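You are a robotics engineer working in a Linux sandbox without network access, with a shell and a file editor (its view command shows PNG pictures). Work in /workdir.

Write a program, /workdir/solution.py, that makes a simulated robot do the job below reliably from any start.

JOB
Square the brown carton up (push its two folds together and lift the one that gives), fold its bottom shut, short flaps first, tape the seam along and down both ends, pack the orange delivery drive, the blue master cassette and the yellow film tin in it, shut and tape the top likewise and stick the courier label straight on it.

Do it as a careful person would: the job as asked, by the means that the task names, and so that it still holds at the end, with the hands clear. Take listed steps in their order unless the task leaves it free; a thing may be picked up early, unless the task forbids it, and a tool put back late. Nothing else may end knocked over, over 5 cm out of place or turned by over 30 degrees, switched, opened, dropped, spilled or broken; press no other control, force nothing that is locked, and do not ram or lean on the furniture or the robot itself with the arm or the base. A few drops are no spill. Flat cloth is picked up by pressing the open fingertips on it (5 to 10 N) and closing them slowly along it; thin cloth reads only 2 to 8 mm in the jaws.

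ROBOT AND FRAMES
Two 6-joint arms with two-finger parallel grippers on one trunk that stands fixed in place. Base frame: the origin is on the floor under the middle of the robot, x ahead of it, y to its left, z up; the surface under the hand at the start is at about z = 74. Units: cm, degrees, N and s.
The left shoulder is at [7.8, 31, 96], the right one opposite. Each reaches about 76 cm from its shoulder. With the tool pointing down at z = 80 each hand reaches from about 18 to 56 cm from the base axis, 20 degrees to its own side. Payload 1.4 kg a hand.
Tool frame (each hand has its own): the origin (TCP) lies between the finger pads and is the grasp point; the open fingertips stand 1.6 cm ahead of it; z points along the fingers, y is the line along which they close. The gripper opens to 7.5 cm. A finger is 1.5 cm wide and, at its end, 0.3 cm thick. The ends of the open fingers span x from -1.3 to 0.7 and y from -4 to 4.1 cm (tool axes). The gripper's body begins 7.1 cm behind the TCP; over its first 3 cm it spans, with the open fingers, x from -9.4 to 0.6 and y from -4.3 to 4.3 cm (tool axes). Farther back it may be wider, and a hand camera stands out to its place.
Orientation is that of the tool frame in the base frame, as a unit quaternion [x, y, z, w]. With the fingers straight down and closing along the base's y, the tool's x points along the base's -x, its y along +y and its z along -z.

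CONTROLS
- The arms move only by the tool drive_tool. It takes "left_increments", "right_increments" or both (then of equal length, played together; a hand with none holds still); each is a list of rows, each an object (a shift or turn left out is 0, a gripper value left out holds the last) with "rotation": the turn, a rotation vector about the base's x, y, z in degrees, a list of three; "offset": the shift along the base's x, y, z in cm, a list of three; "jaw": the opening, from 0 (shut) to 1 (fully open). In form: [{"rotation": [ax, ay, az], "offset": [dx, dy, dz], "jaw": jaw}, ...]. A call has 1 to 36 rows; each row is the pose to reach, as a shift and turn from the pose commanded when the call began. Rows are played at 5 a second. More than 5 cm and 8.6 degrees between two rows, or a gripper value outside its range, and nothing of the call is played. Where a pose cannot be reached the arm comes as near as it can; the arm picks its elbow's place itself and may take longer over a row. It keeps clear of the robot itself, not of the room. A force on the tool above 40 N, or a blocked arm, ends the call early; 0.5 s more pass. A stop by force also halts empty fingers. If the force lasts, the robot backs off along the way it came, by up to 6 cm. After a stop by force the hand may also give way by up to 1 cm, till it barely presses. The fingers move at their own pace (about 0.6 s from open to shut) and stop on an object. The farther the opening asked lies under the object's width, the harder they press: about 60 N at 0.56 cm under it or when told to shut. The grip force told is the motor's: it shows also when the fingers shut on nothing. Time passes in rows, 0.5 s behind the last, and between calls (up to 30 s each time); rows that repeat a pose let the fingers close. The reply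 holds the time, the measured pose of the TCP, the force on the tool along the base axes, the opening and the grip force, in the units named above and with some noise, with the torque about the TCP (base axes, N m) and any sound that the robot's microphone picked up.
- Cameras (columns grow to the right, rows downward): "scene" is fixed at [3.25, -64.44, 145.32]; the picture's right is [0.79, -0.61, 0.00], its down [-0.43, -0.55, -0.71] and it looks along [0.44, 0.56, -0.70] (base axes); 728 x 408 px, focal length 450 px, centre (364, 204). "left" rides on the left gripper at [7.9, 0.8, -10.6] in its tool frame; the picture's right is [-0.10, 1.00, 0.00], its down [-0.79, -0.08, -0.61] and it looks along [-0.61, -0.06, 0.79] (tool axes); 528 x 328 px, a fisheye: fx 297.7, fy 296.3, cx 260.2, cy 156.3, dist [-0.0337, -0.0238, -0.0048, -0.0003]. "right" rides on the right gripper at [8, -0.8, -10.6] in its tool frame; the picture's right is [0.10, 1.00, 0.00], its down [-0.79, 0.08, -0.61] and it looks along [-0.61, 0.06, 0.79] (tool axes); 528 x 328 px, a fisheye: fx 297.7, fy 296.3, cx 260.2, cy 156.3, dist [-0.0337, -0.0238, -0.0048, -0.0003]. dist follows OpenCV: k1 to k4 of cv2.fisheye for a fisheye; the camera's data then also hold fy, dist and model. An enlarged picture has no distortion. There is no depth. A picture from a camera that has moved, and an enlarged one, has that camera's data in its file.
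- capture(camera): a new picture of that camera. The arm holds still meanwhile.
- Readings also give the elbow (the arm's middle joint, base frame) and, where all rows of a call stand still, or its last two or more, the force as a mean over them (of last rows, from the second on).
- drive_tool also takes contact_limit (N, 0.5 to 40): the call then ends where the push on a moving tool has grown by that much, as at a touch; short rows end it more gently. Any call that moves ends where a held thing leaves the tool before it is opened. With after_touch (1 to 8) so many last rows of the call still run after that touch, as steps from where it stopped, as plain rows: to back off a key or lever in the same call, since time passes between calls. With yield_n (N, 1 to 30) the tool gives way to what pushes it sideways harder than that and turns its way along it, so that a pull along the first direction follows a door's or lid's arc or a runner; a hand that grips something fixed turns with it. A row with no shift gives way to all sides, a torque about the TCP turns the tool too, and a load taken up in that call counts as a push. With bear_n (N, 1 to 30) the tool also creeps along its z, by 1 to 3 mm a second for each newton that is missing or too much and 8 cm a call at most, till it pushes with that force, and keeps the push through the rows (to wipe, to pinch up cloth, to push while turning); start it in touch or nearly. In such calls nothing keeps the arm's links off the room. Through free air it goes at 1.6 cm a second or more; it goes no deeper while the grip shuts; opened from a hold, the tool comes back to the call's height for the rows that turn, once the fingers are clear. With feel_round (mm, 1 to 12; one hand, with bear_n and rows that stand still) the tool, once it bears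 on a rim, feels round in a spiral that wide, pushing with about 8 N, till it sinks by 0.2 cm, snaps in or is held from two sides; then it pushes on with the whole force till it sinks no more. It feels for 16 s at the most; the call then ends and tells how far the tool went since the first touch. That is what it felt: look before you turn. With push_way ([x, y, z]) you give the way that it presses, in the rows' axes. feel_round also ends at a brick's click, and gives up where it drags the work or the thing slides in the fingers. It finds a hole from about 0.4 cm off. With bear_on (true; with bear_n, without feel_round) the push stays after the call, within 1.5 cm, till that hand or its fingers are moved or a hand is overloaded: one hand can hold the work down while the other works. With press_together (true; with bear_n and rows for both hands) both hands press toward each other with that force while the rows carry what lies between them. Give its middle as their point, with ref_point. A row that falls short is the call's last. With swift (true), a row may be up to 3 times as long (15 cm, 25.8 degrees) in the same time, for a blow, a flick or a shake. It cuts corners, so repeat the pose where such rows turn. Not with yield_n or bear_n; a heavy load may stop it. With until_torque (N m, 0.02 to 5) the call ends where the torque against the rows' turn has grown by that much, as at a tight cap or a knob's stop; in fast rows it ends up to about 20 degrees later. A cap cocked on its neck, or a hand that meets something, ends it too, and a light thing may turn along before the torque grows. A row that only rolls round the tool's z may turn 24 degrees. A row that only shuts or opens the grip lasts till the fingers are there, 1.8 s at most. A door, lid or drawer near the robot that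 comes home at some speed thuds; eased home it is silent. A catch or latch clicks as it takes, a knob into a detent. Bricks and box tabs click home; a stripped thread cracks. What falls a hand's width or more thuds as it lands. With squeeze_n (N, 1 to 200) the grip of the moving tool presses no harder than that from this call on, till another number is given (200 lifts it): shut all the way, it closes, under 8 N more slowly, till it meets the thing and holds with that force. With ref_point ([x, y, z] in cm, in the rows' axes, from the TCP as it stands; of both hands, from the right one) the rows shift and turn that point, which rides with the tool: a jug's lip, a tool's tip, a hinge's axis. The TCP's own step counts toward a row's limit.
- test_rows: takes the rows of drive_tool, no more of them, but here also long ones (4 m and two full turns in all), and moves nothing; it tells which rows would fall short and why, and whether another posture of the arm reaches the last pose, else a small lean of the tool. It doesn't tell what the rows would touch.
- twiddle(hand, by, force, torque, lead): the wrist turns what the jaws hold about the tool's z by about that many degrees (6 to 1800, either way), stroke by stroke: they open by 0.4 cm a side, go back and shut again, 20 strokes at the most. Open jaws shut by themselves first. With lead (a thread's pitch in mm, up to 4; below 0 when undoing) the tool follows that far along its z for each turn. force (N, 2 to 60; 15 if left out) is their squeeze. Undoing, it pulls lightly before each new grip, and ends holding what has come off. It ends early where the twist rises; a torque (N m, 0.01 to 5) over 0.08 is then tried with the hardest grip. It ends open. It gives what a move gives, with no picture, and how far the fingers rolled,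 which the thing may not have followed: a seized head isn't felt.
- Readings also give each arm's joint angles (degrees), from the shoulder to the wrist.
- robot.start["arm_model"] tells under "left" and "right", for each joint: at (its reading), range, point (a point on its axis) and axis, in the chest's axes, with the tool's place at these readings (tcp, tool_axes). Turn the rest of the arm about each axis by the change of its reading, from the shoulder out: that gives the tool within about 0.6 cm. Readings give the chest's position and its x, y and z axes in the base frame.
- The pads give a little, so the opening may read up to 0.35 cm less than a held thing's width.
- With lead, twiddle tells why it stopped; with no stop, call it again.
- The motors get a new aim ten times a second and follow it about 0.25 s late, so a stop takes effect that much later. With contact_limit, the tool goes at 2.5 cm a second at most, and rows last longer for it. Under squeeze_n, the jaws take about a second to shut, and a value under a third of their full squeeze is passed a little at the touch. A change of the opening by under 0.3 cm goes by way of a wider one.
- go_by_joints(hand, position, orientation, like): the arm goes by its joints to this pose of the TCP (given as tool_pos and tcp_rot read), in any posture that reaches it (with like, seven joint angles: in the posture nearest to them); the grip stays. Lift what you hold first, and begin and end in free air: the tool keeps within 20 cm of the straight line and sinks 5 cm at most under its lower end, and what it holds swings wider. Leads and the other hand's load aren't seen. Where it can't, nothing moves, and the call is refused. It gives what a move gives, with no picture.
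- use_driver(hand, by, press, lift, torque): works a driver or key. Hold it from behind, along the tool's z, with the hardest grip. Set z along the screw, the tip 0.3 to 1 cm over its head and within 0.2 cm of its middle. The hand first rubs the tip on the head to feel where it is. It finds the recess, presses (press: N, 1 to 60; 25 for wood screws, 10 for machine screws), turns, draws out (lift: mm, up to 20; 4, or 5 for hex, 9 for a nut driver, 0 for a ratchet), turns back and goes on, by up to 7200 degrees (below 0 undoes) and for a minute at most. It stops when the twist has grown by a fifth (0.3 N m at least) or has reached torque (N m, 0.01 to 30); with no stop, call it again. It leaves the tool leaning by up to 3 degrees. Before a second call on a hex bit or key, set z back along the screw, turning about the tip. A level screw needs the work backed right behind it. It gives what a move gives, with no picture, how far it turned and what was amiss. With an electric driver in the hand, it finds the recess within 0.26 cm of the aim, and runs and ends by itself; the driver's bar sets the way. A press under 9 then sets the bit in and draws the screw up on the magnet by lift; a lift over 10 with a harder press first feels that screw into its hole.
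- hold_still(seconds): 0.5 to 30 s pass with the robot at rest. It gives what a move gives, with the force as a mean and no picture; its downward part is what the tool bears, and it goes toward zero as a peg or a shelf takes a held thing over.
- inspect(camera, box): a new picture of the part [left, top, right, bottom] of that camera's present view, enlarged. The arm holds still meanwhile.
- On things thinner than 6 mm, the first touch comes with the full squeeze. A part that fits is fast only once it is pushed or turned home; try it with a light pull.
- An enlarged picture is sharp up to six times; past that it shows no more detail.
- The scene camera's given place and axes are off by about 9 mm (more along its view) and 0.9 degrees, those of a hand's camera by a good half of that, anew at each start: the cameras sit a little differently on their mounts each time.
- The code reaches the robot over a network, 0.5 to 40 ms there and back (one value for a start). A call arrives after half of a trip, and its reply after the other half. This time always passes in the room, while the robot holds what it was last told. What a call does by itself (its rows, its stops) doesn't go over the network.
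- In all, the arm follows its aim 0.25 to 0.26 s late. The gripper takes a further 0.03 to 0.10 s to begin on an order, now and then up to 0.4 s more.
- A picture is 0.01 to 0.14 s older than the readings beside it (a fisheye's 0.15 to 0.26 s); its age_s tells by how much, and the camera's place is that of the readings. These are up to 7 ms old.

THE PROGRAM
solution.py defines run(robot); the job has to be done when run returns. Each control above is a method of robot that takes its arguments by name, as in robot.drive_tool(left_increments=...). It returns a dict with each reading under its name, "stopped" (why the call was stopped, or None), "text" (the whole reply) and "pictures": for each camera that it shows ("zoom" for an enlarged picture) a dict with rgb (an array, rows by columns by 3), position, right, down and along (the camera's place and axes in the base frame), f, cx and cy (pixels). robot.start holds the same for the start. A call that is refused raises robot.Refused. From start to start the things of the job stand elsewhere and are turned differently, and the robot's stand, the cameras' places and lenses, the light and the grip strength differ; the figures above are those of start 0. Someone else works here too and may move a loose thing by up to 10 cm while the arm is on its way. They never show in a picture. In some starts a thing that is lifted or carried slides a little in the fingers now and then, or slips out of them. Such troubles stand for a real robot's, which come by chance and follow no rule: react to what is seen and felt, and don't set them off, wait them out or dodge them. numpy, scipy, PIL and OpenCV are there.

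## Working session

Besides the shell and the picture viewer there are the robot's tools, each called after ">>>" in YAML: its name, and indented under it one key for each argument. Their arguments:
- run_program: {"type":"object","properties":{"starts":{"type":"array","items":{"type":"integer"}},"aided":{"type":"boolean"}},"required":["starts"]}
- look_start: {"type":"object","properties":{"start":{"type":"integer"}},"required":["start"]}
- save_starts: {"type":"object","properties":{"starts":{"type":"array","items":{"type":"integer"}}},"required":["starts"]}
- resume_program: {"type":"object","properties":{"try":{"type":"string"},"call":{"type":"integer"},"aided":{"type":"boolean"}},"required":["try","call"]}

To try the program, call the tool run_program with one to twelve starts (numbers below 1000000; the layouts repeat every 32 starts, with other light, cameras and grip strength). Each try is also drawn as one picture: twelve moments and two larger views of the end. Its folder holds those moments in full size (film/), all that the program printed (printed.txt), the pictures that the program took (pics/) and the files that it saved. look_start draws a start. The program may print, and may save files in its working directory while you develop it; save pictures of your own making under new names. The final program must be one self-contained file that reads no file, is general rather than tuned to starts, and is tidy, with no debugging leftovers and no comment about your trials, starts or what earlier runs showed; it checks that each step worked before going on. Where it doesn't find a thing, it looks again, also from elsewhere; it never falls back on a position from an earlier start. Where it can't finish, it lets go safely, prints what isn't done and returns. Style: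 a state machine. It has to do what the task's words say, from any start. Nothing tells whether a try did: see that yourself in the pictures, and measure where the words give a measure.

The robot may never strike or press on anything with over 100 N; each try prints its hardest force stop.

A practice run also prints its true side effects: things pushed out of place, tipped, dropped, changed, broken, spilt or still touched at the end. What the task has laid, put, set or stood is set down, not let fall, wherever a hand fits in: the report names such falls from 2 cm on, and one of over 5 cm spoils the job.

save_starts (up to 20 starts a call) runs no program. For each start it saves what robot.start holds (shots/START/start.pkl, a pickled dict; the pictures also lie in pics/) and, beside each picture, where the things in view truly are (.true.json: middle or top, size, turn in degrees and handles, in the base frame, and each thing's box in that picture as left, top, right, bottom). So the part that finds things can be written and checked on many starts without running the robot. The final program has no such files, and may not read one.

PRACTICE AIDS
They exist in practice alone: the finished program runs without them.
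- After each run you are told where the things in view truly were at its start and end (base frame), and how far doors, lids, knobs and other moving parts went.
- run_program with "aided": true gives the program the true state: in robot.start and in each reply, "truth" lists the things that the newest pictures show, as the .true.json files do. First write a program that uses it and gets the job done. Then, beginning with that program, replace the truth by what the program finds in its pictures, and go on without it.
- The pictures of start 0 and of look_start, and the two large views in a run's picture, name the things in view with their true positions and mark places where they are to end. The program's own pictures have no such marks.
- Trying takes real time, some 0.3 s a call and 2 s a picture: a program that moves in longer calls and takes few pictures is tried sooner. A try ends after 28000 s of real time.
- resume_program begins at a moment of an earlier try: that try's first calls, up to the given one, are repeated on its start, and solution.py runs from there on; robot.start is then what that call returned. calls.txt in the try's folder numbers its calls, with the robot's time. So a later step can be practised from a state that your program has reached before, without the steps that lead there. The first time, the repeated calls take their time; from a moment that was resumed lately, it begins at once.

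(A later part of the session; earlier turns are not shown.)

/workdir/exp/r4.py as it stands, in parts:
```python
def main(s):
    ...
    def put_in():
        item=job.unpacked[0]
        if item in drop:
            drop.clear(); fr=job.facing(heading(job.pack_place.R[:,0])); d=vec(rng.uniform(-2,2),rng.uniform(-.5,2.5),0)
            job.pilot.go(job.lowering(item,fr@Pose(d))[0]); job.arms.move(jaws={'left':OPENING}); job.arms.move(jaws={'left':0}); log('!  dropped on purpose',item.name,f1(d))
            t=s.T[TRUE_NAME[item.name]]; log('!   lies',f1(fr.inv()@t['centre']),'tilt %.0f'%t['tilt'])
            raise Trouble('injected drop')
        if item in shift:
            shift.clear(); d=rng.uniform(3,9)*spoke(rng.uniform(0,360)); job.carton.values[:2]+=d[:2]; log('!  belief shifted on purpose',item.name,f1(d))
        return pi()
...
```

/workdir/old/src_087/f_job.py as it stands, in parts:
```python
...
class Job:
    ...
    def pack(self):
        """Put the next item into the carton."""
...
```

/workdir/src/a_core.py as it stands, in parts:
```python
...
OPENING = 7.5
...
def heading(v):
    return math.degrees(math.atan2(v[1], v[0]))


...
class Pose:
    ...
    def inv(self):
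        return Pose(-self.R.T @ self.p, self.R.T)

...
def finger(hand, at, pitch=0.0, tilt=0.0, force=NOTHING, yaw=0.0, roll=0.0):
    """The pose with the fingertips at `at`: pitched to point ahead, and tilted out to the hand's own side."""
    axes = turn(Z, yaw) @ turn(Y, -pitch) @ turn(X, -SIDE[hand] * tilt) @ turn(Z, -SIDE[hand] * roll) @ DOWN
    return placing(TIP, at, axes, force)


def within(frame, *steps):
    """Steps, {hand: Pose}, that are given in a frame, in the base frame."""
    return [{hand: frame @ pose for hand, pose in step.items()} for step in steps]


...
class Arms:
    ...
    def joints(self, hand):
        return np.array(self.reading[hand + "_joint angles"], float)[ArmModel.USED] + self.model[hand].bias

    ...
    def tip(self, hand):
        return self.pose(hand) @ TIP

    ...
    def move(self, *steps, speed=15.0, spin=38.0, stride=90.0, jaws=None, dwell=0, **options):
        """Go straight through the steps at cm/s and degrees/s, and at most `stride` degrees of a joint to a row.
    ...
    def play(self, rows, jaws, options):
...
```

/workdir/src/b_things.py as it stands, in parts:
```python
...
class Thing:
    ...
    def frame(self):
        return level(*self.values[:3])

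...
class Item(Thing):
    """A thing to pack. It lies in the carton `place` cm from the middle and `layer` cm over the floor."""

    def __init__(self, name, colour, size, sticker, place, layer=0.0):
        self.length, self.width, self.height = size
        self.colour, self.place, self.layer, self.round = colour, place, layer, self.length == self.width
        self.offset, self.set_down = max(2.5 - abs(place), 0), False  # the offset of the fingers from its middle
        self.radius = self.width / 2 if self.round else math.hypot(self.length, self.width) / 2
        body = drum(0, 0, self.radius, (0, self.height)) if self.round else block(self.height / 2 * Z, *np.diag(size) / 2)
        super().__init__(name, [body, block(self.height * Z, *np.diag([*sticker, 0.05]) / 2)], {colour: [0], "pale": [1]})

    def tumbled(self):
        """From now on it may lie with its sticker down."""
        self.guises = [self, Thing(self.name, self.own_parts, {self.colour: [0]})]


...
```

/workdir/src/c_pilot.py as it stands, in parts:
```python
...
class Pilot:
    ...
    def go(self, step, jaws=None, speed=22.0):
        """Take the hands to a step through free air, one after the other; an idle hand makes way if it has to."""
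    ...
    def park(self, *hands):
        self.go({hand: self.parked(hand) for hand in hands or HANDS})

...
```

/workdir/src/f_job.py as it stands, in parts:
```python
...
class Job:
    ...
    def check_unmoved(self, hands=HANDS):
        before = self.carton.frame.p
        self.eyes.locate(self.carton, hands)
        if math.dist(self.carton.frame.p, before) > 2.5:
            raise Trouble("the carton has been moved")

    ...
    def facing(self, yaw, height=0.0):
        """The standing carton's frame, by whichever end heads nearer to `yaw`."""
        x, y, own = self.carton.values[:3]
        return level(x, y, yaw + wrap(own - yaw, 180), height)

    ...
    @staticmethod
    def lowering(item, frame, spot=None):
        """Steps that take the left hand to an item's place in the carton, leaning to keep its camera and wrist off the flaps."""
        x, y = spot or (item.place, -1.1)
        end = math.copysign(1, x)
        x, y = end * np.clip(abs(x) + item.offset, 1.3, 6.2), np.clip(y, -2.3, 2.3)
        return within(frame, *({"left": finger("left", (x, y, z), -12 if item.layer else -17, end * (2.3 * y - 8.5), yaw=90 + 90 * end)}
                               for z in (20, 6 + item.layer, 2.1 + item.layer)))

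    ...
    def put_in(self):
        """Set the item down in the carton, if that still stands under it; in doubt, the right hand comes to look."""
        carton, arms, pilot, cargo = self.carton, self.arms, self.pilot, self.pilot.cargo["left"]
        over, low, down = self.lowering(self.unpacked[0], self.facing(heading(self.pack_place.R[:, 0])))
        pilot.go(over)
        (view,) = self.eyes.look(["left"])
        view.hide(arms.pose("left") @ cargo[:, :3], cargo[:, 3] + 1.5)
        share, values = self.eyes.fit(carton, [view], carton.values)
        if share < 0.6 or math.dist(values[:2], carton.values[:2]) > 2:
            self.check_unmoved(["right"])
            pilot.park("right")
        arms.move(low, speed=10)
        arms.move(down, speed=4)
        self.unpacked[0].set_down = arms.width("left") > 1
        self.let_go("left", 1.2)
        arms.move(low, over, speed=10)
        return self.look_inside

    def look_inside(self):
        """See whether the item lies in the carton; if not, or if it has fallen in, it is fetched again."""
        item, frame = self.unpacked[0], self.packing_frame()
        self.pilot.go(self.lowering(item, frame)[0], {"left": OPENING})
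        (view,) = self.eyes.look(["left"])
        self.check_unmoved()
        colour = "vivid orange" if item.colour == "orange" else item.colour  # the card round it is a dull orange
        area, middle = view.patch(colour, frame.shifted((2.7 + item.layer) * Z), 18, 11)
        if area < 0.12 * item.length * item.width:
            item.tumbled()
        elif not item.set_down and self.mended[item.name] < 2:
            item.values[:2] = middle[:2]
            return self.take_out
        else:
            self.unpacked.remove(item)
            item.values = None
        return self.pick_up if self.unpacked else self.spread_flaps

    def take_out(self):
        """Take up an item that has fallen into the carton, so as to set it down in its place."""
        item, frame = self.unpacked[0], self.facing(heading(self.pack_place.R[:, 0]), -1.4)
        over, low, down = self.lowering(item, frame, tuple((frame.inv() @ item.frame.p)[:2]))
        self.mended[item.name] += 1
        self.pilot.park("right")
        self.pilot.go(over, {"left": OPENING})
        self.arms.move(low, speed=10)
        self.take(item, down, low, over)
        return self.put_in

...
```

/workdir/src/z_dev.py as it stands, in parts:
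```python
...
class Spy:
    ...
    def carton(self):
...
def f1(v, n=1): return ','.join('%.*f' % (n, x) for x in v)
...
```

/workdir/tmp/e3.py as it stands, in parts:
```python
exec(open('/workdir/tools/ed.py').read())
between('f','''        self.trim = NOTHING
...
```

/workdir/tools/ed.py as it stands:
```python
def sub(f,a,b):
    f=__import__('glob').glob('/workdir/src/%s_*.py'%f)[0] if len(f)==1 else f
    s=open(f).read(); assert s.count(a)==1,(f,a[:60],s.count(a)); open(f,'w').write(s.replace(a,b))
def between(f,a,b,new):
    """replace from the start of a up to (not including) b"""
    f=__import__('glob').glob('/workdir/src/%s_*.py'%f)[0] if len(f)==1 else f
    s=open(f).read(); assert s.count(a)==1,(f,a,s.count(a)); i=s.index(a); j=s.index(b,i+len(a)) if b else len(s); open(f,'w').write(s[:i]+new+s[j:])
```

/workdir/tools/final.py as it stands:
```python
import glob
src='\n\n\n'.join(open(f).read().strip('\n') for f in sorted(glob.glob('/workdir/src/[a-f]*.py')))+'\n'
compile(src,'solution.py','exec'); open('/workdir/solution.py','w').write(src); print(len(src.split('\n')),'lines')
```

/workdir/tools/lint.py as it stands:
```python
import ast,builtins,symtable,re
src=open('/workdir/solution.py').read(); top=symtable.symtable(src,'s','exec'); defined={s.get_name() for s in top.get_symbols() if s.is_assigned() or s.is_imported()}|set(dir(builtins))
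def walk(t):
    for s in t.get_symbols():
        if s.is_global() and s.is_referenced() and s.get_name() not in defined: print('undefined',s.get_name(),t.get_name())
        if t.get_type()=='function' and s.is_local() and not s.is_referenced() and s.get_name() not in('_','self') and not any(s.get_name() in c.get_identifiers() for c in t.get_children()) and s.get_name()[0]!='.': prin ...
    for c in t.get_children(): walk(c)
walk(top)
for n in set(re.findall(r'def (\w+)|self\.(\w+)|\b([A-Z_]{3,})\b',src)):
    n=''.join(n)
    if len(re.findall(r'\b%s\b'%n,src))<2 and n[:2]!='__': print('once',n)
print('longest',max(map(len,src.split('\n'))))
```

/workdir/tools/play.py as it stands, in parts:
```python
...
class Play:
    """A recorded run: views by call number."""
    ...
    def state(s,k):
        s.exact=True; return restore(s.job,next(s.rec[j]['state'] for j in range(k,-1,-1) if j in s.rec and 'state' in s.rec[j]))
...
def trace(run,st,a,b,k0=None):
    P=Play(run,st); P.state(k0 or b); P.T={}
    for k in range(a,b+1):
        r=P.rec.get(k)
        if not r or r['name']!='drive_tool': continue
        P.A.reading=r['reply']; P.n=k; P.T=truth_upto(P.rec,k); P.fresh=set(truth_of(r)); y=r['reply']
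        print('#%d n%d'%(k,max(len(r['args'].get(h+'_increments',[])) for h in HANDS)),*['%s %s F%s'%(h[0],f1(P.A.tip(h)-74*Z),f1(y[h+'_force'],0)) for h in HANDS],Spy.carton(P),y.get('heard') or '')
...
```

```bash
cd /workdir; for s in 249 250 252 253 254 256; do echo "--- $s"; awk '/== turn_over/{f=1;next} f' runs/088_start$s/log.txt | grep -v "== pick_up" | head -13 | sed 's/r-\?0 p-\?0 th87 bot [^ ]*//; s/ R\[[^|]*|//; s/on purpose//' | cut -c1-130; done
```

```text
--- 249
  #327 over 0.75 -0.2,-0.4,-1.4,0.3
#332 t477 == put_in L[4.2,-1.2,9.4] F-1,0,2 w6.7|  box 38.0,2.3,79.0 y-211  top 0/0/1/0
#343 t490 == look_inside L[2.7,14.2,13.5] F0,0,-0 w7.5|  box 37.9,2.3,79.0 y-211  top 0/0/1/0
  #368 heard: thud
  dropped  film tin 0.0,2.3,0.0
   lies -6.2,1.2,1.8 tilt 0
!! #369 put_in: injected drop
#369 t524    L[-4.9,0.9,10.1] F-0,-0,-0 w0.0|  box 37.9,2.3,79.0 y-211  top 0/0/1/0
#398 t561 == look_inside L[2.7,14.0,13.4] F0,0,0 w7.4|  box 37.9,2.3,79.0 y-211  top 0/0/1/0
!! #403 take_out: the film tin is not in the fingers
#403 t574    L[-5.3,-7.0,-5.3] F-3,1,-8 w1.6|  box 35.5,4.2,79.0 y-212  top 0/0/56/-166
  #410 stopped: stopped in row 2 (left hand): the held thing left the tool; the commanded pose is now the measured one
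  #410 heard: thud
--- 250
  belief shifted  delivery drive -3.7,1.9,0.0
  #331 over 0.76 3.1,-2.5,-0.7,-14.7
  #331 LACK 9 lookout right
  #334 LACK 8 lookout right
!! #339 put_in: the carton has been moved
#339 t467    L[3.4,3.2,9.7] F1,-1,1 w5.5|  box 38.5,3.1,79.0 y-31  top 0/1/2/1
#369 t504 == look_inside L[2.5,14.3,13.4] F-0,0,0 w7.5|  box 38.5,3.1,79.0 y-31  top 0/1/2/1
  #383 over 0.68 -0.3,-0.6,-2.0,1.4
#388 t528 == put_in L[3.7,-1.0,9.5] F0,-0,1 w6.7|  box 38.4,3.1,79.0 y-31  top 0/1/2/1
#398 t537 == look_inside L[2.5,14.3,13.6] F-0,0,-0 w7.5|  box 38.4,3.1,79.0 y-31  top 0/1/2/1
  #411 heard: thud
  dropped  film tin -1.5,2.0,0.0
   lies -6.2,1.0,1.8 tilt 0
--- 252
  #323 stopped: stopped in row 8 (left hand): the held thing left the tool; the commanded pose is now the measured one
  #323 heard: thud
!! #323 put_in: stopped in row 8 (left hand): the held thing left the tool; the commanded pose is now the measured one
#323 t455    L[17.5,12.1,6.2] F-0,-0,-0 w2.5|  box 42.9,6.5,79.0 y-209  top 0/0/3/1
#354 t489 == look_inside L[1.1,14.7,13.4] F-0,0,0 w7.4|  box 42.9,6.5,79.0 y-209  top 0/0/3/1
  #368 over 0.65 0.1,-0.4,-1.4,0.3
#373 t520 == put_in L[4.0,-0.9,9.3] F-1,0,2 w6.7|  box 42.8,6.6,79.0 y-210  top 0/0/3/1
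#383 t530 == look_inside L[0.9,14.7,13.5] F-0,-0,-0 w7.5|  box 42.8,6.6,79.0 y-210  top 0/0/3/1
  #396 heard: thud
  dropped  film tin -0.8,1.6,0.0
   lies -6.6,-0.5,1.8 tilt 0
!! #397 put_in: injected drop
#397 t553    L[-5.9,0.5,10.2] F-0,-1,-1 w0.0|  box 42.9,6.5,79.0 y-210  top 0/0/3/1
--- 253
  #616 heard: thud
  dropped  delivery drive 0.4,2.5,0.0
   lies 4.8,1.4,1.7 tilt 0
!! #617 put_in: injected drop
#617 t842    L[3.6,1.6,9.9] F-0,0,0 w0.0|  box 43.3,6.1,79.0 y-31  top 0/1/1/0
#646 t876 == look_inside L[0.3,14.3,13.2] F-0,0,1 w7.5|  box 43.3,6.1,79.0 y-31  top 0/1/1/0
!! #651 take_out: the delivery drive is not in the fingers
#651 t889    L[4.3,-6.7,-5.7] F3,0,-9 w1.4|  box 38.7,7.6,79.0 y-28  top 0/0/-169/50
#678 t922 == look_inside L[1.1,14.2,13.2] F-0,0,1 w7.5|  box 39.8,7.2,79.0 y-29  top 0/0/-95/50
!! #683 take_out: the delivery drive is not in the fingers
#683 t936    L[4.0,-1.4,-8.6] F1,0,-3 w0.0|  box 37.2,8.0,79.0 y-33  top 0/0/-94/122
  #693 stopped: stopped in row 15 (left hand): the arm was blocked (forearm on something outside); the commanded pose is now the m
  #693 the left forearm leant on something, up to 41 N
--- 254
  #325 over 0.64 0.2,-0.3,-0.1,1.6
#330 t460 == put_in L[3.7,-1.0,9.6] F0,0,1 w6.7|  box 38.3,2.9,79.0 y-211  top 0/0/1/0
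#340 t470 == look_inside L[2.4,14.5,13.4] F-0,0,0 w7.5|  box 38.3,2.9,79.0 y-211  top 0/0/1/0
  belief shifted  film tin -5.4,1.7,0.0
  #351 LACK 9 put_in left
  #354 over 0.51 6.0,0.4,1.2,18.9
!! #362 put_in: the carton has been moved
#362 t506    L[-6.6,4.7,9.8] F-1,-0,0 w5.4|  box 38.3,2.8,79.0 y-211  top 0/0/1/0
#393 t550 == look_inside L[2.1,14.1,13.4] F0,0,0 w7.5|  box 38.3,2.9,79.0 y-211  top 0/0/1/0
  #400 see tin NO 0.04 err 0.8,5.2,0.0
  #418 over 0.77 0.3,-0.0,-0.6,2.4
#423 t591 == put_in L[-5.3,-1.0,9.7] F0,0,1 w6.7|  box 38.3,2.8,79.0 y-211  top 0/0/1/0
#433 t600 == look_inside L[2.3,14.2,13.6] F0,-0,-0 w7.5|  box 38.3,2.9,79.0 y-211  top 0/0/1/0
--- 256
  #321 heard: thud
  dropped  delivery drive 0.4,1.5,0.0
   lies 3.7,0.9,1.7 tilt 0
!! #322 put_in: injected drop
#322 t473    L[4.6,-0.2,9.9] F-0,0,1 w0.0|  box 37.6,2.8,79.0 y-210  top 1/0/0/1
#352 t511 == look_inside L[3.0,13.8,13.4] F0,0,1 w7.5|  box 37.6,2.8,79.0 y-210  top 1/0/0/1
!! #357 take_out: the delivery drive is not in the fingers
#357 t523    L[4.9,-7.6,-7.9] F2,1,-6 w3.5|  box 33.5,4.4,80.1 y-207 r-0 p-11 th87 bot 89?/89/90/90 top 0/0/58/-163
  #373 see carton  0.43 err 1.7,-0.2,-6.2,-6.5
  #388 LACK 5 look_inside left
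#399 t575 == look_inside L[5.9,12.9,13.0] F0,0,2 w7.5|  box 34.5,3.2,79.0 y-200  top 0/0/58/-92
!! #404 take_out: the delivery drive is not in the fingers
#404 t588    L[5.0,-2.1,-7.3] F3,-1,-7 w0.0|  box 35.3,2.5,79.0 y-201  top 0/0/130/-91
```

```bash
cd /workdir && cat > /tmp/t3.py <<'E'
import warnings,sys; warnings.simplefilter('ignore')
exec(open('/workdir/tools/play.py').read())
for st,a,b in ((249,398,403),(256,352,357),(253,646,651)):
    trace(88,st,a,b,a); P=Play(88,st); P.state(a); J=P.job; fr=J.facing(heading(J.pack_place.R[:,0])); print(st,'est',f1(fr.inv()@J.unpacked[0].frame.p))
    for k in range(a+1,b+1):
        r=P.rec[k]
        if r['name']=='drive_tool': P.A.reading=r['reply']; print('   ',k,f1(fr.inv()@P.A.tip('left')),f1(P.A.joints('left'),0))
E
python3 /tmp/t3.py | sed 's/r-\?0 p-\?0 th87 bot [^ ]*//; s/ r [^b]*//' | cut -c1-130; grep -h -A4 "lies" runs/088_start2{47,48,51,52,54,55}/log.txt | grep -v injected| sed 's/r-\?0 p-\?0 th87 bot [^ ]*//; s/ R\[[^|]*|//' | cut -c1-110 | grep -v look_inside
```

```text
#399 n7 l 27.4,11.4,23.6 F0,0,0box 37.9,2.3,79.0 y-211  top 0/0/1/0 
#400 n13 l 34.4,-1.6,18.7 F-2,2,-2box 37.9,2.3,79.0 y-211  top 0/0/1/0 
#401 n8 l 39.4,-5.3,11.9 F2,1,17box 37.9,2.3,79.0 y-211  top 0/0/58/-34 
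#402 n4 l 40.1,-6.0,6.6 F1,0,10box 37.9,2.3,79.0 y-211  top 0/0/112/-116 
#403 n1 l 38.3,-4.6,4.7 F1,-0,10box 35.5,4.2,79.0 y-212  top 0/0/56/-166 
249 est -5.3,1.1,0.0
    399 1.9,13.9,23.6 40,2,99,69,89,1
    400 -5.8,1.3,18.7 36,25,87,61,73,97
    401 -6.3,-4.9,11.9 35,32,98,28,71,96
    402 -6.5,-5.9,6.6 35,39,101,17,71,97
    403 -6.3,-3.6,4.7 35,40,102,21,72,95
#353 n7 l 27.8,12.0,23.5 F-1,1,-1box 37.6,2.8,79.0 y-210  top 1/0/0/1 
#354 n11 l 40.4,6.9,18.5 F2,-4,1box 37.6,2.8,79.0 y-210  top 1/0/0/1 
#355 n7 l 44.6,3.9,11.8 F2,-0,20box 37.5,2.8,79.0 y-210  top 0/0/50/-32 
#356 n4 l 45.6,3.4,6.0 F3,-2,9box 37.5,2.8,79.0 y-210  top 0/0/115/-126 
#357 n1 l 42.8,4.9,3.2 F-0,3,8box 33.5,4.4,80.1 y-207 r-0 p-11 th87 bot 89?/89/90/90 top 0/0/58/-163 
256 est 4.4,0.5,0.0
    353 2.5,13.5,23.5 39,2,99,69,89,-1
    354 4.5,0.0,18.5 47,31,78,69,107,-74
    355 4.0,-5.2,11.8 46,35,90,40,110,-75
    356 4.1,-6.2,6.0 47,43,93,28,113,-75
    357 3.9,-3.1,3.2 47,44,95,32,110,-74
#647 n8 l 31.1,13.9,23.2 F1,-1,-0box 43.3,6.1,79.0 y-31  top 0/1/1/0 
#648 n12 l 43.3,10.5,18.4 F1,-0,1box 43.3,6.1,79.0 y-31  top 0/1/1/0 
#649 n7 l 47.2,7.6,12.0 F3,2,25box 42.9,6.1,79.0 y-33  top 0/1/-13/36 
#650 n4 l 49.5,6.4,6.5 F3,-3,10box 42.8,6.1,79.0 y-33  top 0/0/-109/103 
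#651 n1 l 46.4,8.4,4.1 F1,-3,10box 38.7,7.6,79.0 y-28  top 0/0/-169/50 
253 est 3.9,1.9,0.0
    647 0.7,14.5,23.2 32,5,97,68,89,-1
    648 4.0,2.3,18.4 40,32,77,70,106,-81
    649 3.6,-2.6,12.0 40,35,88,43,107,-81
    650 3.6,-5.1,6.5 40,43,91,27,110,-80
    651 3.8,-1.4,4.1 40,44,92,34,108,-79
   lies 2.6,-1.3,1.8 tilt 4
#356 t479    L[4.1,-0.9,10.0] F-0,0,0 w0.0|  box 47.5,11.1,79.0 y-31  top 0/1/1/0
#391 t527 == take_out L[3.8,-0.5,7.6] F-1,0,3 w5.7|  box 47.2,11.1,79.0 y-32  top 0/1/0/-1
--
   lies -4.1,-0.5,2.6 tilt 19
#420 t605    L[-4.5,-0.4,10.5] F-1,-0,-1 w0.0|  box 38.5,2.8,79.0 y-31  top 0/1/0/1
#454 t652 == take_out L[-4.3,-0.6,8.2] F1,1,2 w5.7|  box 38.5,2.8,79.0 y-31  top 0/1/0/0
--
   lies 4.4,-1.3,1.7 tilt 180
#328 t463    L[4.9,-1.0,9.8] F-0,0,1 w0.0|  box 48.1,11.0,79.0 y-32  top 0/1/1/0
!! #362 take_out: the delivery drive is not in the fingers
--
   lies -6.6,-0.5,1.8 tilt 0
#397 t553    L[-5.9,0.5,10.2] F-0,-1,-1 w0.0|  box 42.9,6.5,79.0 y-210  top 0/0/3/1
!! #431 take_out: the film tin is not in the fingers
--
   lies 1.5,0.2,3.4 tilt 4
#447 t624    L[3.7,0.2,10.0] F-0,0,0 w0.0|  box 38.3,2.9,79.0 y-211  top 0/0/1/0
!! #481 take_out: the master cassette is not in the fingers
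--
   lies -2.8,4.1,2.5 tilt 25
#433 t598    L[3.1,0.9,10.0] F0,-0,0 w0.0|  box 38.3,2.8,79.0 y-210  top 0/0/1/0
!! #467 take_out: the master cassette is not in the fingers
```

```bash
cd /workdir && sed -i 's/((249,398,403),(256,352,357),(253,646,651))/((251,357,362),(252,426,431),(254,476,481),(247,385,390))/' /tmp/t3.py && python3 /tmp/t3.py | sed 's/r-\?0 p-\?0 th87 bot [^ ]*//; s/ r [^b]*//' | cut -c1-130; for s in runs/088_start*; do echo "-- $s"; grep -h -A6 "belief" $s/log.txt | grep -v "look_inside\|pick_up" | head -6 | sed 's/r-\?0 p-\?0 th87 bot [^ ]*//; s/ R\[[^|]*|//; s/on purpose//' | cut -c1-100 | tr '\n' ';'; echo; done; grep -h " over " runs/088_*/log.txt | awk '{print $3,$4}' | tr '\n' ';'; grep -h '!!' runs/088_start253/log.txt | head -8 | cut -c1-120; grep -H '!!' runs/088_start*/log.txt | grep -v "put_in\|take_out" | cut -c9-100 | head -40
```

```text
#358 n9 l 34.1,16.8,22.8 F1,0,-0box 48.1,11.0,79.0 y-32  top 0/1/1/0 
#359 n14 l 49.5,13.6,17.9 F1,-1,1box 48.1,11.0,79.0 y-32  top 0/1/1/0 
#360 n7 l 49.3,13.1,4.2 F0,-1,1box 48.1,11.0,79.0 y-32  top 0/1/1/0 
#361 n4 l 49.8,13.3,2.4 F-2,0,8box 48.1,11.0,79.0 y-32  top 0/1/1/0 
#362 n1 l 50.5,13.2,2.2 F-0,0,4box 49.1,10.6,79.0 y-34  top 0/1/1/0 
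251 est 3.4,-0.9,0.0
    358 -2.4,15.2,22.8 25,9,94,69,89,0
    359 3.1,0.4,17.9 31,33,78,60,105,-93
    360 2.6,0.3,4.2 32,43,94,33,105,-93
    361 2.9,0.0,2.4 32,46,94,29,107,-93
    362 3.3,-0.6,2.2 33,47,94,27,109,-92
#427 n8 l 31.4,14.2,23.6 F-1,0,-0box 42.9,6.5,79.0 y-210  top 0/0/3/1 
#428 n12 l 40.5,1.2,18.8 F-6,2,-1box 42.9,6.5,79.0 y-210  top 0/0/3/1 
#429 n8 l 45.5,-1.9,11.3 F2,1,14box 42.8,6.5,79.0 y-210  top 0/0/64/-42 
#430 n4 l 45.9,-2.3,6.5 F4,-1,10box 42.8,6.5,79.0 y-210  top 0/0/112/-113 
#431 n1 l 44.0,-0.9,4.6 F2,-1,10box 40.2,8.3,79.0 y-209  top 0/0/56/-166 
252 est -6.0,0.0,0.0
    427 0.6,13.7,23.6 31,5,96,69,89,-0
    428 -6.2,-0.7,18.8 28,32,78,63,72,90
    429 -6.5,-6.5,11.3 28,37,91,30,70,90
    430 -6.6,-7.1,6.5 28,43,93,21,70,91
    431 -6.4,-4.8,4.6 28,44,93,26,71,90
#477 n7 l 27.5,12.4,23.3 F0,0,-0box 38.3,2.9,79.0 y-211  top 0/0/1/0 
#478 n11 l 39.3,6.5,18.6 F1,-1,0box 38.3,2.9,79.0 y-211  top 0/0/1/0 
#479 n6 l 41.7,4.4,12.3 F3,2,23box 38.2,2.9,79.0 y-211  top 0/0/14/0 
#480 n4 l 44.9,2.7,9.8 F4,1,16box 38.3,2.9,79.0 y-211  top 0/0/60/-59 
#481 n1 l 43.6,3.8,6.8 F2,-1,9box 36.2,4.0,79.0 y-210  top 0/0/33/-163 
254 est 1.4,0.5,0.0
    477 2.5,14.2,23.3 39,0,102,68,90,-1
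    478 3.5,1.1,18.6 46,27,82,66,103,-75
    479 2.9,-2.1,12.3 46,30,94,44,102,-77
    480 3.1,-5.7,9.8 45,34,95,32,104,-75
    481 3.4,-4.0,6.8 46,38,96,31,107,-76
#386 n9 l 35.6,17.2,23.1 F-1,1,-0box 47.5,11.1,79.0 y-31  top 0/1/1/0 
#387 n13 l 50.7,13.7,17.9 F-1,2,-1box 47.5,11.1,79.0 y-31  top 0/1/1/0 
#388 n7 l 50.9,13.4,4.4 F0,0,1box 47.3,11.1,79.0 y-32  top 0/1/1/-1 
#389 n4 l 51.2,13.2,0.9 F-2,1,1box 47.2,11.1,79.0 y-32  top 0/1/0/-1 
#390 n1 l 51.5,13.1,0.9 F-1,-0,0box 47.2,11.1,79.0 y-32  top 0/1/0/-1 
247 est 2.8,-0.7,0.0
    386 -1.7,13.2,23.1 23,10,91,69,90,-0
    387 3.0,-1.6,17.9 31,35,73,61,106,-93
    388 2.9,-2.0,4.4 31,45,89,35,106,-93
    389 2.8,-2.3,0.9 31,50,90,29,106,-93
    390 2.9,-2.5,0.9 31,50,90,28,106,-93
-- runs/088_start247
  belief shifted  master cassette 2.7,3.7,0.0;  #453 over 0.42 -1.3,-4.8,14.9,14.6;!! #461 put_in: the carton has been moved;#461 t611    L[8.0,-1.2,10.1] F0,0,-0 w5.1|  box 47.2,11.1,79.0 y-32  top 0/1/0/-1;  #467 LACK 41 put_back left;
-- runs/088_start248
  belief shifted  delivery drive -2.6,-7.8,0.0;  #338 over 0.75 -1.1,2.3,-1.0,21.9;  #338 LACK 54 lookout right;  #341 LACK 60 lookout right;  #346 see carton  0.75 err -0.6,-1.0,-0.2,6.5;!! #346 put_in: the carton has been moved;
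-- runs/088_start249

-- runs/088_start250
  belief shifted  delivery drive -3.7,1.9,0.0;  #331 over 0.76 3.1,-2.5,-0.7,-14.7;  #331 LACK 9 lookout right;  #334 LACK 8 lookout right;!! #339 put_in: the carton has been moved;#339 t467    L[3.4,3.2,9.7] F1,-1,1 w5.5|  box 38.5,3.1,79.0 y-31  top 0/1/2/1;
-- runs/088_start251
  belief shifted  master cassette 2.0,8.1,0.0;  #489 LACK 22 put_in left;  #492 over 0.01 0.0,-0.0,-0.0,0.0;!! #500 put_in: the carton has been moved;#500 t695    L[10.3,1.3,10.1] F1,-0,-0 w5.1|  box 47.3,11.5,79.0 y-31  top 0/1/-1/0;
-- runs/088_start252
  belief shifted  master cassette 4.4,2.4,0.0;  #544 over 0.53 -1.9,-3.6,0.6,5.9;  #547 see carton  0.58 err 1.2,0.5,-6.1,-3.7;  #552 see carton  0.47 err 0.1,0.6,2.0,2.5;!! #552 put_in: the carton has been moved;#552 t750    L[6.9,-4.0,10.0] F0,-0,0 w5.1|  box 40.0,8.6,79.0 y-205  top 0/0/64/-93;
-- runs/088_start253

-- runs/088_start254
  belief shifted  film tin -5.4,1.7,0.0;  #351 LACK 9 put_in left;  #354 over 0.51 6.0,0.4,1.2,18.9;!! #362 put_in: the carton has been moved;#362 t506    L[-6.6,4.7,9.8] F-1,-0,0 w5.4|  box 38.3,2.8,79.0 y-211  top 0/0/1/0;  #400 see tin NO 0.04 err 0.8,5.2,0.0;
-- runs/088_start255
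  belief shifted  delivery drive -4.0,-3.0,0.0;  #322 over 0.58 2.0,0.4,-0.7,24.5;  #322 LACK 41 lookout right;  #325 LACK 33 lookout right;!! #330 put_in: the carton has been moved;#330 t458    L[-1.1,0.6,9.6] F0,-0,1 w5.5|  box 38.4,2.9,79.0 y-211  top 0/0/1/1;
-- runs/088_start256

0.76 -0.4,-0.1,-1.1,2.6;0.80 0.1,0.0,-1.0,1.5;0.42 -1.3,-4.8,14.9,14.6;0.79 -0.1,0.3,-1.0,-6.0;0.75 -1.1,2.3,-1.0,21.9;0.77 -0.2,-0.4,-0.4,-0.2;0.83 0.0,0.2,-0.0,1.6;0.72 -0.1,0.3,-0.5,-11.6;0.75 -0.2,-0.4,-1.4,0.3;0.76 3.1,-2.5,-0.7,-14.7;0.68 -0.3,-0.6,-2.0,1.4;0.66 1.5,-1.6,0.6,5.5;0.82 -0.1,-0.0,-0.3,-0.7;0.01 0.0,-0.0,-0.0,0.0;0.78 -0.4,-0.3,-0.4,-4.3;0.65 0.1,-0.4,-1.4,0.3;0.53 -1.9,-3.6,0.6,5.9;0.50 2.0,-1.3,-0.2,5.1;0.64 0.2,-0.3,-0.1,1.6;0.51 6.0,0.4,1.2,18.9;0.77 0.3,-0.0,-0.6,2.4;0.58 2.0,0.4,-0.7,24.5;0.73 -0.3,-0.4,-2.3,0.0;0.82 0.2,-0.1,-2.5,-0.0;0.72 0.2,-0.2,4.7,5.2;!! #197 clear: the film tin could not be slid within reach
!! #278 square_up: the carton did not open
!! #335 square_up: the carton did not open
!! #617 put_in: injected drop
!! #651 take_out: the delivery drive is not in the fingers
!! #683 take_out: the delivery drive is not in the fingers
!! #693 recover: stopped in row 15 (left hand): the arm was blocked (forearm on something outside); the commanded pose i
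!! #701 recover: stopped in row 2 (left hand): the force on the tool passed its limit at 54 N (the readings are from aft
_start249/log.txt:!! #410 recover: stopped in row 2 (left hand): the held thing left the too
_start249/log.txt:!! #534 pick_up: the film tin was not found
_start249/log.txt:!! #650 pick_up: the film tin was not found
_start249/log.txt:!! #766 pick_up: the film tin was not found
_start249/log.txt:!! #881 pick_up: the film tin was not found
_start249/log.txt:!! #997 pick_up: the film tin was not found
_start249/log.txt:!! #1113 pick_up: the film tin was not found
_start249/log.txt:!! #1128 Not done: pick_up and the steps after it.
_start250/log.txt:!! #581 look_inside: the carton has been moved
_start250/log.txt:!! #677 look_inside: the carton did not slide to its place
_start250/log.txt:!! #773 look_inside: the carton did not slide to its place
_start250/log.txt:!! #869 look_inside: the carton did not slide to its place
_start250/log.txt:!! #965 look_inside: the carton did not slide to its place
_start250/log.txt:!! #1061 look_inside: the carton did not slide to its place
_start250/log.txt:!! #1073 Not done: look_inside and the steps after it.
_start252/log.txt:!! #437 recover: stopped in row 2 (left hand): the held thing left the too
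_start252/log.txt:!! #622 look_inside: the carton has been moved
_start252/log.txt:!! #718 look_inside: the carton did not slide to its place
_start252/log.txt:!! #814 look_inside: the carton did not slide to its place
_start252/log.txt:!! #910 look_inside: the carton did not slide to its place
_start252/log.txt:!! #1006 look_inside: the carton did not slide to its place
_start252/log.txt:!! #1102 look_inside: the carton did not slide to its place
_start252/log.txt:!! #1114 Not done: look_inside and the steps after it.
_start253/log.txt:!! #197 clear: the film tin could not be slid within reach
_start253/log.txt:!! #278 square_up: the carton did not open
_start253/log.txt:!! #335 square_up: the carton did not open
_start253/log.txt:!! #693 recover: stopped in row 15 (left hand): the arm was blocked (forea
_start253/log.txt:!! #701 recover: stopped in row 2 (left hand): the force on the tool passe
_start253/log.txt:!! #758 recover: the carton was not found
_start254/log.txt:!! #485 recover: stopped in row 3 (left hand): the held thing left the too
_start254/log.txt:!! #574 short_flaps: a flap did not fold
_start254/log.txt:!! #606 short_flaps: a flap did not fold
_start254/log.txt:!! #638 short_flaps: a flap did not fold
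_start254/log.txt:!! #669 short_flaps: a flap did not fold
_start254/log.txt:!! #700 short_flaps: a flap did not fold
_start254/log.txt:!! #733 short_flaps: a flap did not fold
_start254/log.txt:!! #750 Not done: short_flaps and the steps after it.
_start256/log.txt:!! #533 look_inside: the carton was not found
_start256/log.txt:!! #638 look_inside: the carton was not found
_start256/log.txt:!! #693 recover: the carton was not found
```

```bash
cd /workdir && python3 - <<'E'
exec(open('tools/ed.py').read())
sub('f','''    def lowering(item, frame, spot=None):
        """Steps that take the left hand to an item's place in the carton, leaning to keep its camera and wrist off the flaps."""
        x, y = spot or (item.place, -1.1)
        end = math.copysign(1, x)
        x, y = end * np.clip(abs(x) + item.offset, 1.3, 6.2), np.clip(y, -2.3, 2.3)
        return within(frame, *({"left": finger("left", (x, y, z), -12 if item.layer else -17, end * (2.3 * y - 8.5), yaw=90 + 90 * end)}
''','''    def lowering(item, frame, place=None):
        """Steps that take the left hand to an item's place in the carton, leaning to keep its camera and wrist off the flaps."""
        place = place or item.place
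        end = np.sign(place)
        x = end * np.clip(abs(place) + item.offset, 2.5, 5.6)
        return within(frame, *({"left": finger("left", (x, item.LANE, z), -12 if item.layer else -17, -11 * end, yaw=90 + 90 * end)}
''')
sub('b','''    """A thing to pack. It lies in the carton `place` cm from the middle and `layer` cm over the floor."""
''','''    """A thing to pack. It lies in the carton `place` cm from the middle and `layer` cm over the floor."""

    LANE = -1.1  # the line along the carton on which the hand fits between the long flaps
''')
sub('f','''        if share < 0.6 or math.dist(values[:2], carton.values[:2]) > 2:
            self.check_unmoved(["right"])
            pilot.park("right")
''','''        if share < 0.58 or (np.abs(values - carton.values) > (1.8, 1.8, 8, 13)).any():
            pilot.park("left")
            self.check_unmoved(["right"])
            pilot.park("right")
            pilot.go(over)
''')
sub('f','''        if area < 0.12 * item.length * item.width:
            item.tumbled()
        elif not item.set_down and self.mended[item.name] < 2:
            item.values[:2] = middle[:2]
            return self.take_out
        else:
            self.unpacked.remove(item)
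            item.values = None
        return self.pick_up if self.unpacked else self.spread_flaps
''','''        if area < 0.12 * item.length * item.width:
            item.tumbled()
            return self.pick_up
        if not item.set_down:
            if abs((frame.inv() @ middle)[1] - item.LANE) < 1.4 and not self.mended[item.name]:
                item.values[:2] = middle[:2]
                return self.take_out
            print(f"Not done: the {item.name} fell into the carton and could not be set down anew.")
        self.unpacked.remove(item)
        item.values = None
        return self.pick_up if self.unpacked else self.spread_flaps
''')
sub('f','''        over, low, down = self.lowering(item, frame, tuple((frame.inv() @ item.frame.p)[:2]))
        self.mended[item.name] += 1
        self.pilot.park("right")
        self.pilot.go(over, {"left": OPENING})
        self.arms.move(low, speed=10)
''','''        over, low, down = self.lowering(item, frame, (frame.inv() @ item.frame.p)[0])
        self.mended[item.name] += 1
        self.pilot.park("right")
        self.pilot.go(over, {"left": 3.0})  # wide open, the fingers would catch on the flaps
        self.arms.move(low, speed=10)
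        self.arms.move(jaws={"left": OPENING})
''')
sub('f',"heading(self.pack_place.R[:, 0]), -1.4)","heading(self.pack_place.R[:, 0]), -1.2)")
E
head -32 runs/088_start253/log.txt | sed 's/r-\?0 p-\?0 //' | cut -c1-150; sed -n 284,384p src/f_job.py
```

```text
  #29 LACK 49 lookout right
  #38 LACK 3 lookout right
#53 t62 == survey  box 45.2,-25.2,74.6 y-7 r0 p90 th2
  ROOM -5.9 turn_gun.plan {'yaw': 2.0, 'nearer': 0, 'aside': -50.0}
#66 t77 == turn_gun  box 45.2,-25.2,74.6 y-7 r0 p90 th2
#66 t77 == plan  box 45.2,-25.2,74.6 y-7 r0 p90 th2
  front 33 flat 44,-3 tape 44,-5 -28 pack 42,7 60
  ROOM -4.7 drawing.plan {'pitch': 5, 'roll': -25, 'yaw': 0}
  ROOM -4.7 drawing.plan {'pitch': 5, 'roll': -25, 'yaw': 0}
  #93 see tin  0.44 err -0.0,0.1,-0.0
  ROOM -2.2 drawing.plan {'pitch': 5, 'roll': -25, 'yaw': 0}
  ROOM -2.2 drawing.plan {'pitch': 5, 'roll': -25, 'yaw': 0}
  ROOM -0.1 drag.plan.pinching {'pitch': 50, 'share': 1.0}
  ROOM -0.1 drag.plan.pinching {'pitch': 50, 'share': 1.0}
!! #197 clear: the film tin could not be slid within reach
#197 t267     box 45.2,-25.2,74.6 y-7 r0 p90 th2
#236 t311 == clear  box 45.2,-25.2,74.6 y-7 r0 p90 th2
#253 t330 == lay_out  box 45.1,-10.3,74.6 y-1 r0 p90 th2
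!! #278 square_up: the carton did not open
#278 t369     box 45.0,-13.8,74.6 y1 r0 p90 th2
#309 t401 == lay_out  box 44.9,-10.0,74.6 y-1 r0 p90 th2
!! #335 square_up: the carton did not open
#335 t442     box 44.6,-13.3,74.6 y1 r0 p90 th2
#365 t474 == lay_out  box 44.8,-9.9,74.6 y-1 r0 p90 th2
#385 t508 == square_up L[12.1,17.2,-12.6] F0,-0,0 w7.5| R[-8.0,17.1,-13.9] F-0,0,-0 w7.5|  box 44.5,-8.9,79.5 y-3 r-0 p90 th52
  #385 LACK 3 stand_up right
#398 t538 == stand_up L[11.7,10.8,8.3] F0,0,0 w7.5| R[-8.1,9.1,4.8] F0,-0,1 w7.5|  box 41.7,-2.6,85.4 y1 r0 p180 th84 bot 40/31/-1/-1 top 0/0/1/0
#398 t538 == true_up L[11.7,10.8,8.3] F0,0,0 w7.5| R[-8.1,9.1,4.8] F0,-0,1 w7.5|  box 41.7,-2.6,85.4 y1 r0 p180 th84 bot 40/31/-1/-1 top 0/0/1/0
#413 t566 == short_flaps L[10.8,14.2,8.2] F0,0,1 w7.5| R[-6.3,12.4,5.0] F-0,-0,0 w7.5|  box 41.9,-2.6,85.4 y-3 r0 p-180 th87 bot 102/102/-1/-1
  #414 LACK 4 park right
  #429 LACK 4 fold right
#436 t606 == long_flaps L[-5.7,0.9,-0.6] F0,-0,-22 w3.6| R[-0.2,-9.8,5.8] F-0,-0,1 w0.0|  box 44.2,-5.4,85.4 y62 r0 p180 th87 bot 94/94/90/89 top 0/0/
        choice, _ = pilot.choose(packing, spot=spots(np.clip(front + 9, 38, 47), max(3, front - 26), drum(0, 0, 13, [3])), yaw=(60, 50, 70))
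        self.pack_place = level(*choice["spot"][:2], choice["yaw"])
        x, y = self.tape_place.p[:2]
        outline = slab(range(-12, 15, 2), range(-26, 13, 2), [3])
        self.flat_place = Pose(pilot.choose(squaring, fixed, spot=spots(x, y + 2, outline))[0]["spot"])
        return self.clear

    def clear(self):
        """Slide the things to pack out of the carton's way, to where the left hand reaches them well."""
        needed = [self.flat_place @ slab((-12, 12), (-24, 11), (0, 9)), self.flat_place @ slab((-2, 10), (10, 23), (0, 9)),
                  self.tape_place @ drum(0, 0, 14.5, (0, 9)), self.pack_place @ drum(0, 0, 17, (0, 9))]

        def lanes(order):
            """The cost of sliding the things, the first of them last; and the room that each has to leave to those after it."""
            total, rooms = 0.0, [needed]
            for count, item in enumerate(order):
                cost, way = self.slide_way(item, rooms[-1], order[:count])
                ends = [point + drum(0, 0, item.radius + 0.5, (0, 9))[::2] for point in way]
                total, rooms = total + cost, rooms + [rooms[-1] + [np.vstack(ends[:2]), np.vstack(ends[1:])]]
            return total, list(zip(order, rooms))

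        _, slides = min(map(lanes, itertools.permutations(self.items)), key=lambda option: option[0])
        for item, room in reversed(slides):
            self.make_handy(item, room)
        return self.lay_out

    def make_handy(self, item, needed):
        for tries in range(6):
            _, way = self.slide_way(item, needed, [other for other in self.unpacked if other is not item])
            if np.linalg.norm(way[-1] - way[0]) < 2.0 + tries:
                return
            self.drag(item, way)
            self.eyes.locate(item, ["left"])
        raise Trouble(f"the {item.name} could not be slid within reach")

    def slide_way(self, item, needed, others):
        """A way with one turn to a handy place outside the needed room, clear of what else lies on the table; and its cost."""
        begin, needed, feeder = item.frame.p, Solids(needed), Solids(self.feeder.parts())
        neighbours, carton = Solids([other.parts()[0] for other in others]), Solids(self.carton.parts())

        def crowding(points):
            return [item.radius + 1 - feeder.distance(points + Z), item.radius + 1 - neighbours.distance(points + Z),
                    max(item.radius, 4) + 1.5 - self.eyes.bare_table(points),
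                    max(29, self.eyes.front + item.radius - 1) - points[..., 0]]

        def faults(points, spare):
            lacks = crowding(points) + [item.radius - needed.distance(points + Z), self.pilot.reach("left", points) - 46]
            return 8 * (np.maximum(np.add(lacks, spare), 0) ** 2).sum(0)

        if faults(begin, 0.0) == 0:
            return 0.0, [begin] * 3
        grid = slab(range(22, 75), range(-20, 48), [TABLE])
        goal = grid[np.argmin(faults(grid, 1.5) + np.linalg.norm(grid - begin, axis=1))]
        turns, costs = grid[::3], 10 + faults(goal, 1.5)
        for end in (begin, goal):
            points = end + np.linspace(0, 1, 12)[:, None, None] * (turns - end)
            lacks = np.maximum(crowding(points) + [item.radius - carton.distance(points + 0.5 * Z)], 0)
            costs = costs + np.linalg.norm(turns - end, axis=1) * (1 + np.tensordot((3, 1, 1, 1, 1), lacks ** 2, 1).mean(0))
        return costs.min(), [begin, turns[costs.argmin()], goal]

    def drawing(self, thing, hand, points):
        """Steps that press a fingertip on a thing at the first point and draw it through the others."""
        pilot = self.pilot

        def plan(pitch, roll, yaw):
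            def at(point, force=NOTHING):
                lean = np.interp(pilot.reach(hand, point), (25, 45, 56, 62), (8, 22, 25, 35)) + pitch
                return {hand: finger(hand, point, lean, 0, force, pilot.outward(hand, point) + yaw, roll)}

            pulls = [at(b, 3 * unit(b - a + 1e-6) - 5 * Z) for a, b in zip(points, points[1:])]
            return [at(points[0] + 3.5 * Z), at(points[0], -5 * Z), *pulls, at(points[-1]), at(points[-1] + 4 * Z)]

        return pilot.steps(plan, pilot.solids(thing), pitch=(0, -8, 5, -16), roll=(0, -25, 25), yaw=(0, 20, -20))

    def drag(self, item, way):
        """Draw a thing over the table with a fingertip on its middle, or, from far off, between the fingers."""
        arms, pilot = self.arms, self.pilot
        way = np.vstack([np.linspace(a, b, 8)[:-1] for a, b in zip(way, way[1:])] + way[-1:])
        hand = "right" if pilot.reach("left", way[0]) > max(pilot.reach("right", way[0]), 62) else "left"
        askew = 0 if item.round else wrap(item.values[2] - pilot.outward(hand, way[0]), 180)
        pinch = pilot.reach(hand, way[0]) > 63 and abs(askew) < 50
        if pinch or hand == "right":
            way = way[:np.argmax(pilot.reach("left", way) < 58) + 1]

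        def plan():
            points = way + np.outer(np.linspace(1, 0, len(way)), item.frame.p - way[0])

            def pinching(pitch, share):
                yaw = pilot.outward(hand, points[0]) + share * askew
                grip = 1.6 * Z + (3.8 - item.length / 2) * spoke(yaw)
                return [{hand: finger(hand, point + grip, pitch, yaw=yaw)} for point in (points[0] + 4 * Z, *points, points[-1] + 5 * Z)]

            if pinch:
                return pilot.steps(pinching, pilot.solids(item), pitch=(42, 46, 50, 53), share=(1.0, 0.7))
            return self.drawing(item, hand, points + (item.height - 0.1) * Z)

        pilot.park(OTHER[hand])
        _, touch, *pulls, away = self.come_to(item, hand, plan, OPENING * pinch)
        if np.linalg.norm(item.frame.p - way[0]) > 3:
            return
        arms.move(touch, speed=5)
```

```bash
cd /workdir && sed -i 's/rng.uniform(-.5,2.5)/rng.uniform(-.5,.8)/' exp/r4.py exp/a4.py; (timeout 500 python3 tools/rrun.py exp/r4.py -q -i=0 2 10 > /tmp/r5.txt 2>&1 & timeout 500 python3 tools/rrun.py exp/r4.py -q -i=1 1 4 > /tmp/r3.txt 2>&1; wait); cat /tmp/r5.txt /tmp/r3.txt | sed 's/on purpose//g; s/put_in: //g; s/the carton has been//g' | cut -c1-520; python3 tools/final.py && python3 tools/lint.py | grep -v unused; python3 -c "import ast;ast.parse(open('/workdir/solution.py').read())"; awk '/def lowering/,/label, and tidying/' solution.py
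```

```text
2 ROOM -1.3 turn_gun.plan {'yaw': 3.0, 'nearer': 0, 'aside': -57.0} ; !  dropped  delivery drive 0.2,-0.0,0.0 ; !   lies 3.6,-1.2,2.0 tilt 3 ; !! 184 injected drop ; !  belief shifted  film tin -8.0,-2.6,0.0 ; !! 228  moved ; !   ['3.4,-1.2,-3.3 t6 True', '-6.2,-1.4,-3.2 t3 True', '0.4,-1.2,-1.7 t6 True'] ; ! done t463 n278
10 !  dropped  delivery drive -0.1,0.4,0.0 ; !   lies 3.3,-0.9,2.0 tilt 7 ; !! 179 injected drop ; !! 202 take_out: the delivery drive is not in the fingers ; !! 217 Not done: the delivery drive fell into the carton and could not be set down anew. ; !  belief shifted  film tin -4.9,2.9,0.0 ; !! 228  moved ; !   ['3.4,-2.0,-3.3 t6 False', '-6.3,-1.4,-3.2 t3 True', '0.4,-1.0,-1.7 t6 True'] ; ! done t449 n278
1 !  dropped  film tin -1.3,0.0,0.0 ; !   lies -7.0,-1.0,2.0 tilt 3 ; !! 199 injected drop ; !! 222 take_out: the film tin is not in the fingers ; !! 237 Not done: the film tin fell into the carton and could not be set down anew. ; !  belief shifted  master cassette 1.0,-5.9,0.0 ; !! 248  moved ; !   ['2.9,-1.9,-3.3 t6 True', '-7.0,-3.7,-3.2 t3 False', '0.5,-1.1,-1.7 t6 True'] ; ! done t450 n282
4 !  dropped  film tin -0.9,0.6,0.0 ; !   lies -6.4,0.2,2.1 tilt 3 ; !! 194 injected drop ; !! 217 take_out: the film tin is not in the fingers ; !! 232 Not done: the film tin fell into the carton and could not be set down anew. ; !  belief shifted  master cassette -4.4,-7.0,0.0 ; !! 243  moved ; !   ['3.4,-1.2,-3.3 t6 True', '-6.9,-2.0,-3.2 t3 False', '-0.3,-1.1,-1.8 t6 True'] ; ! done t447 n277
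2179 lines
once BORDER_CONSTANT
once INTER_NEAREST
longest 140
    def lowering(item, frame, place=None):
        """Steps that take the left hand to an item's place in the carton, leaning to keep its camera and wrist off the flaps."""
        place = place or item.place
        end = np.sign(place)
        x = end * np.clip(abs(place) + item.offset, 2.5, 5.6)
        return within(frame, *({"left": finger("left", (x, item.LANE, z), -12 if item.layer else -17, -11 * end, yaw=90 + 90 * end)}
                               for z in (20, 6 + item.layer, 2.1 + item.layer)))

    def packing_frame(self):
        """The frame of the open carton, once it stands where it is packed."""
        self.swing(self.pack_place, (3.0, 10.0))
        return self.facing(heading(self.pack_place.R[:, 0]))

    def take(self, item, grasp, *up):
        self.arms.move(grasp, speed=6)
        self.grip("left", item, item.width, [(side * (item.length / 2 - 3) - item.offset, 0, 1.0, 2.5) for side in (1, -1)], 30)
        item.set_down = False
        self.arms.move(*up, speed=8)

    def pick_up(self):
        """Take the next item from the table."""
        pilot, item, frame = self.pilot, self.unpacked[0], self.packing_frame()
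        pilot.park("right")
        self.eyes.locate(item, ["left"])
        self.make_handy(item, [frame @ slab((-13, 13), (-9.5, 9.5), (0, 9))])

        def plan(yaw, lean):
            return within(item.frame @ Pose(R=turn(Z, yaw)), *({"left": finger("left", (-item.offset, 0, z), -lean)} for z in (5, 0.45)))

        above, grasp = self.come_to(item, "left", lambda: pilot.steps(
            plan, pilot.solids(item), OPENING, yaw=range(0, 360, 45 if item.round else 180),
            lean=np.arange(12 if item.layer else 17, -4, -2.5)), OPENING)
        self.take(item, grasp, above)
        return self.put_in

    def put_in(self):
        """Set the item down in the carton, if that still stands under it; in doubt, the right hand comes to look."""
        carton, arms, pilot, cargo = self.carton, self.arms, self.pilot, self.pilot.cargo["left"]
        over, low, down = self.lowering(self.unpacked[0], self.facing(heading(self.pack_place.R[:, 0])))
        pilot.go(over)
        (view,) = self.eyes.look(["left"])
        view.hide(arms.pose("left") @ cargo[:, :3], cargo[:, 3] + 1.5)
        share, values = self.eyes.fit(carton, [view], carton.values)
        if share < 0.58 or (np.abs(values - carton.values) > (1.8, 1.8, 8, 13)).any():
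            pilot.park("left")
            self.check_unmoved(["right"])
            pilot.park("right")
            pilot.go(over)
        arms.move(low, speed=10)
        arms.move(down, speed=4)
        self.unpacked[0].set_down = arms.width("left") > 1
        self.let_go("left", 1.2)
        arms.move(low, over, speed=10)
        return self.look_inside

    def look_inside(self):
        """See whether the item lies in the carton; if not, or if it has fallen in, it is fetched again."""
        item, frame = self.unpacked[0], self.packing_frame()
        self.pilot.go(self.lowering(item, frame)[0], {"left": OPENING})
        (view,) = self.eyes.look(["left"])
        self.check_unmoved()
        colour = "vivid orange" if item.colour == "orange" else item.colour  # the card round it is a dull orange
        area, middle = view.patch(colour, frame.shifted((2.7 + item.layer) * Z), 18, 11)
        if area < 0.12 * item.length * item.width:
            item.tumbled()
            return self.pick_up
        if not item.set_down:
            if abs((frame.inv() @ middle)[1] - item.LANE) < 1.4 and not self.mended[item.name]:
                item.values[:2] = middle[:2]
                return self.take_out
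            print(f"Not done: the {item.name} fell into the carton and could not be set down anew.")
        self.unpacked.remove(item)
        item.values = None
        return self.pick_up if self.unpacked else self.spread_flaps

    def take_out(self):
        """Take up an item that has fallen into the carton, so as to set it down in its place."""
        item, frame = self.unpacked[0], self.facing(heading(self.pack_place.R[:, 0]), -1.2)
        over, low, down = self.lowering(item, frame, (frame.inv() @ item.frame.p)[0])
        self.mended[item.name] += 1
        self.pilot.park("right")
        self.pilot.go(over, {"left": 3.0})  # wide open, the fingers would catch on the flaps
        self.arms.move(low, speed=10)
        self.arms.move(jaws={"left": OPENING})
        self.take(item, down, low, over)
        return self.put_in

    # ---- label, and tidying up
```

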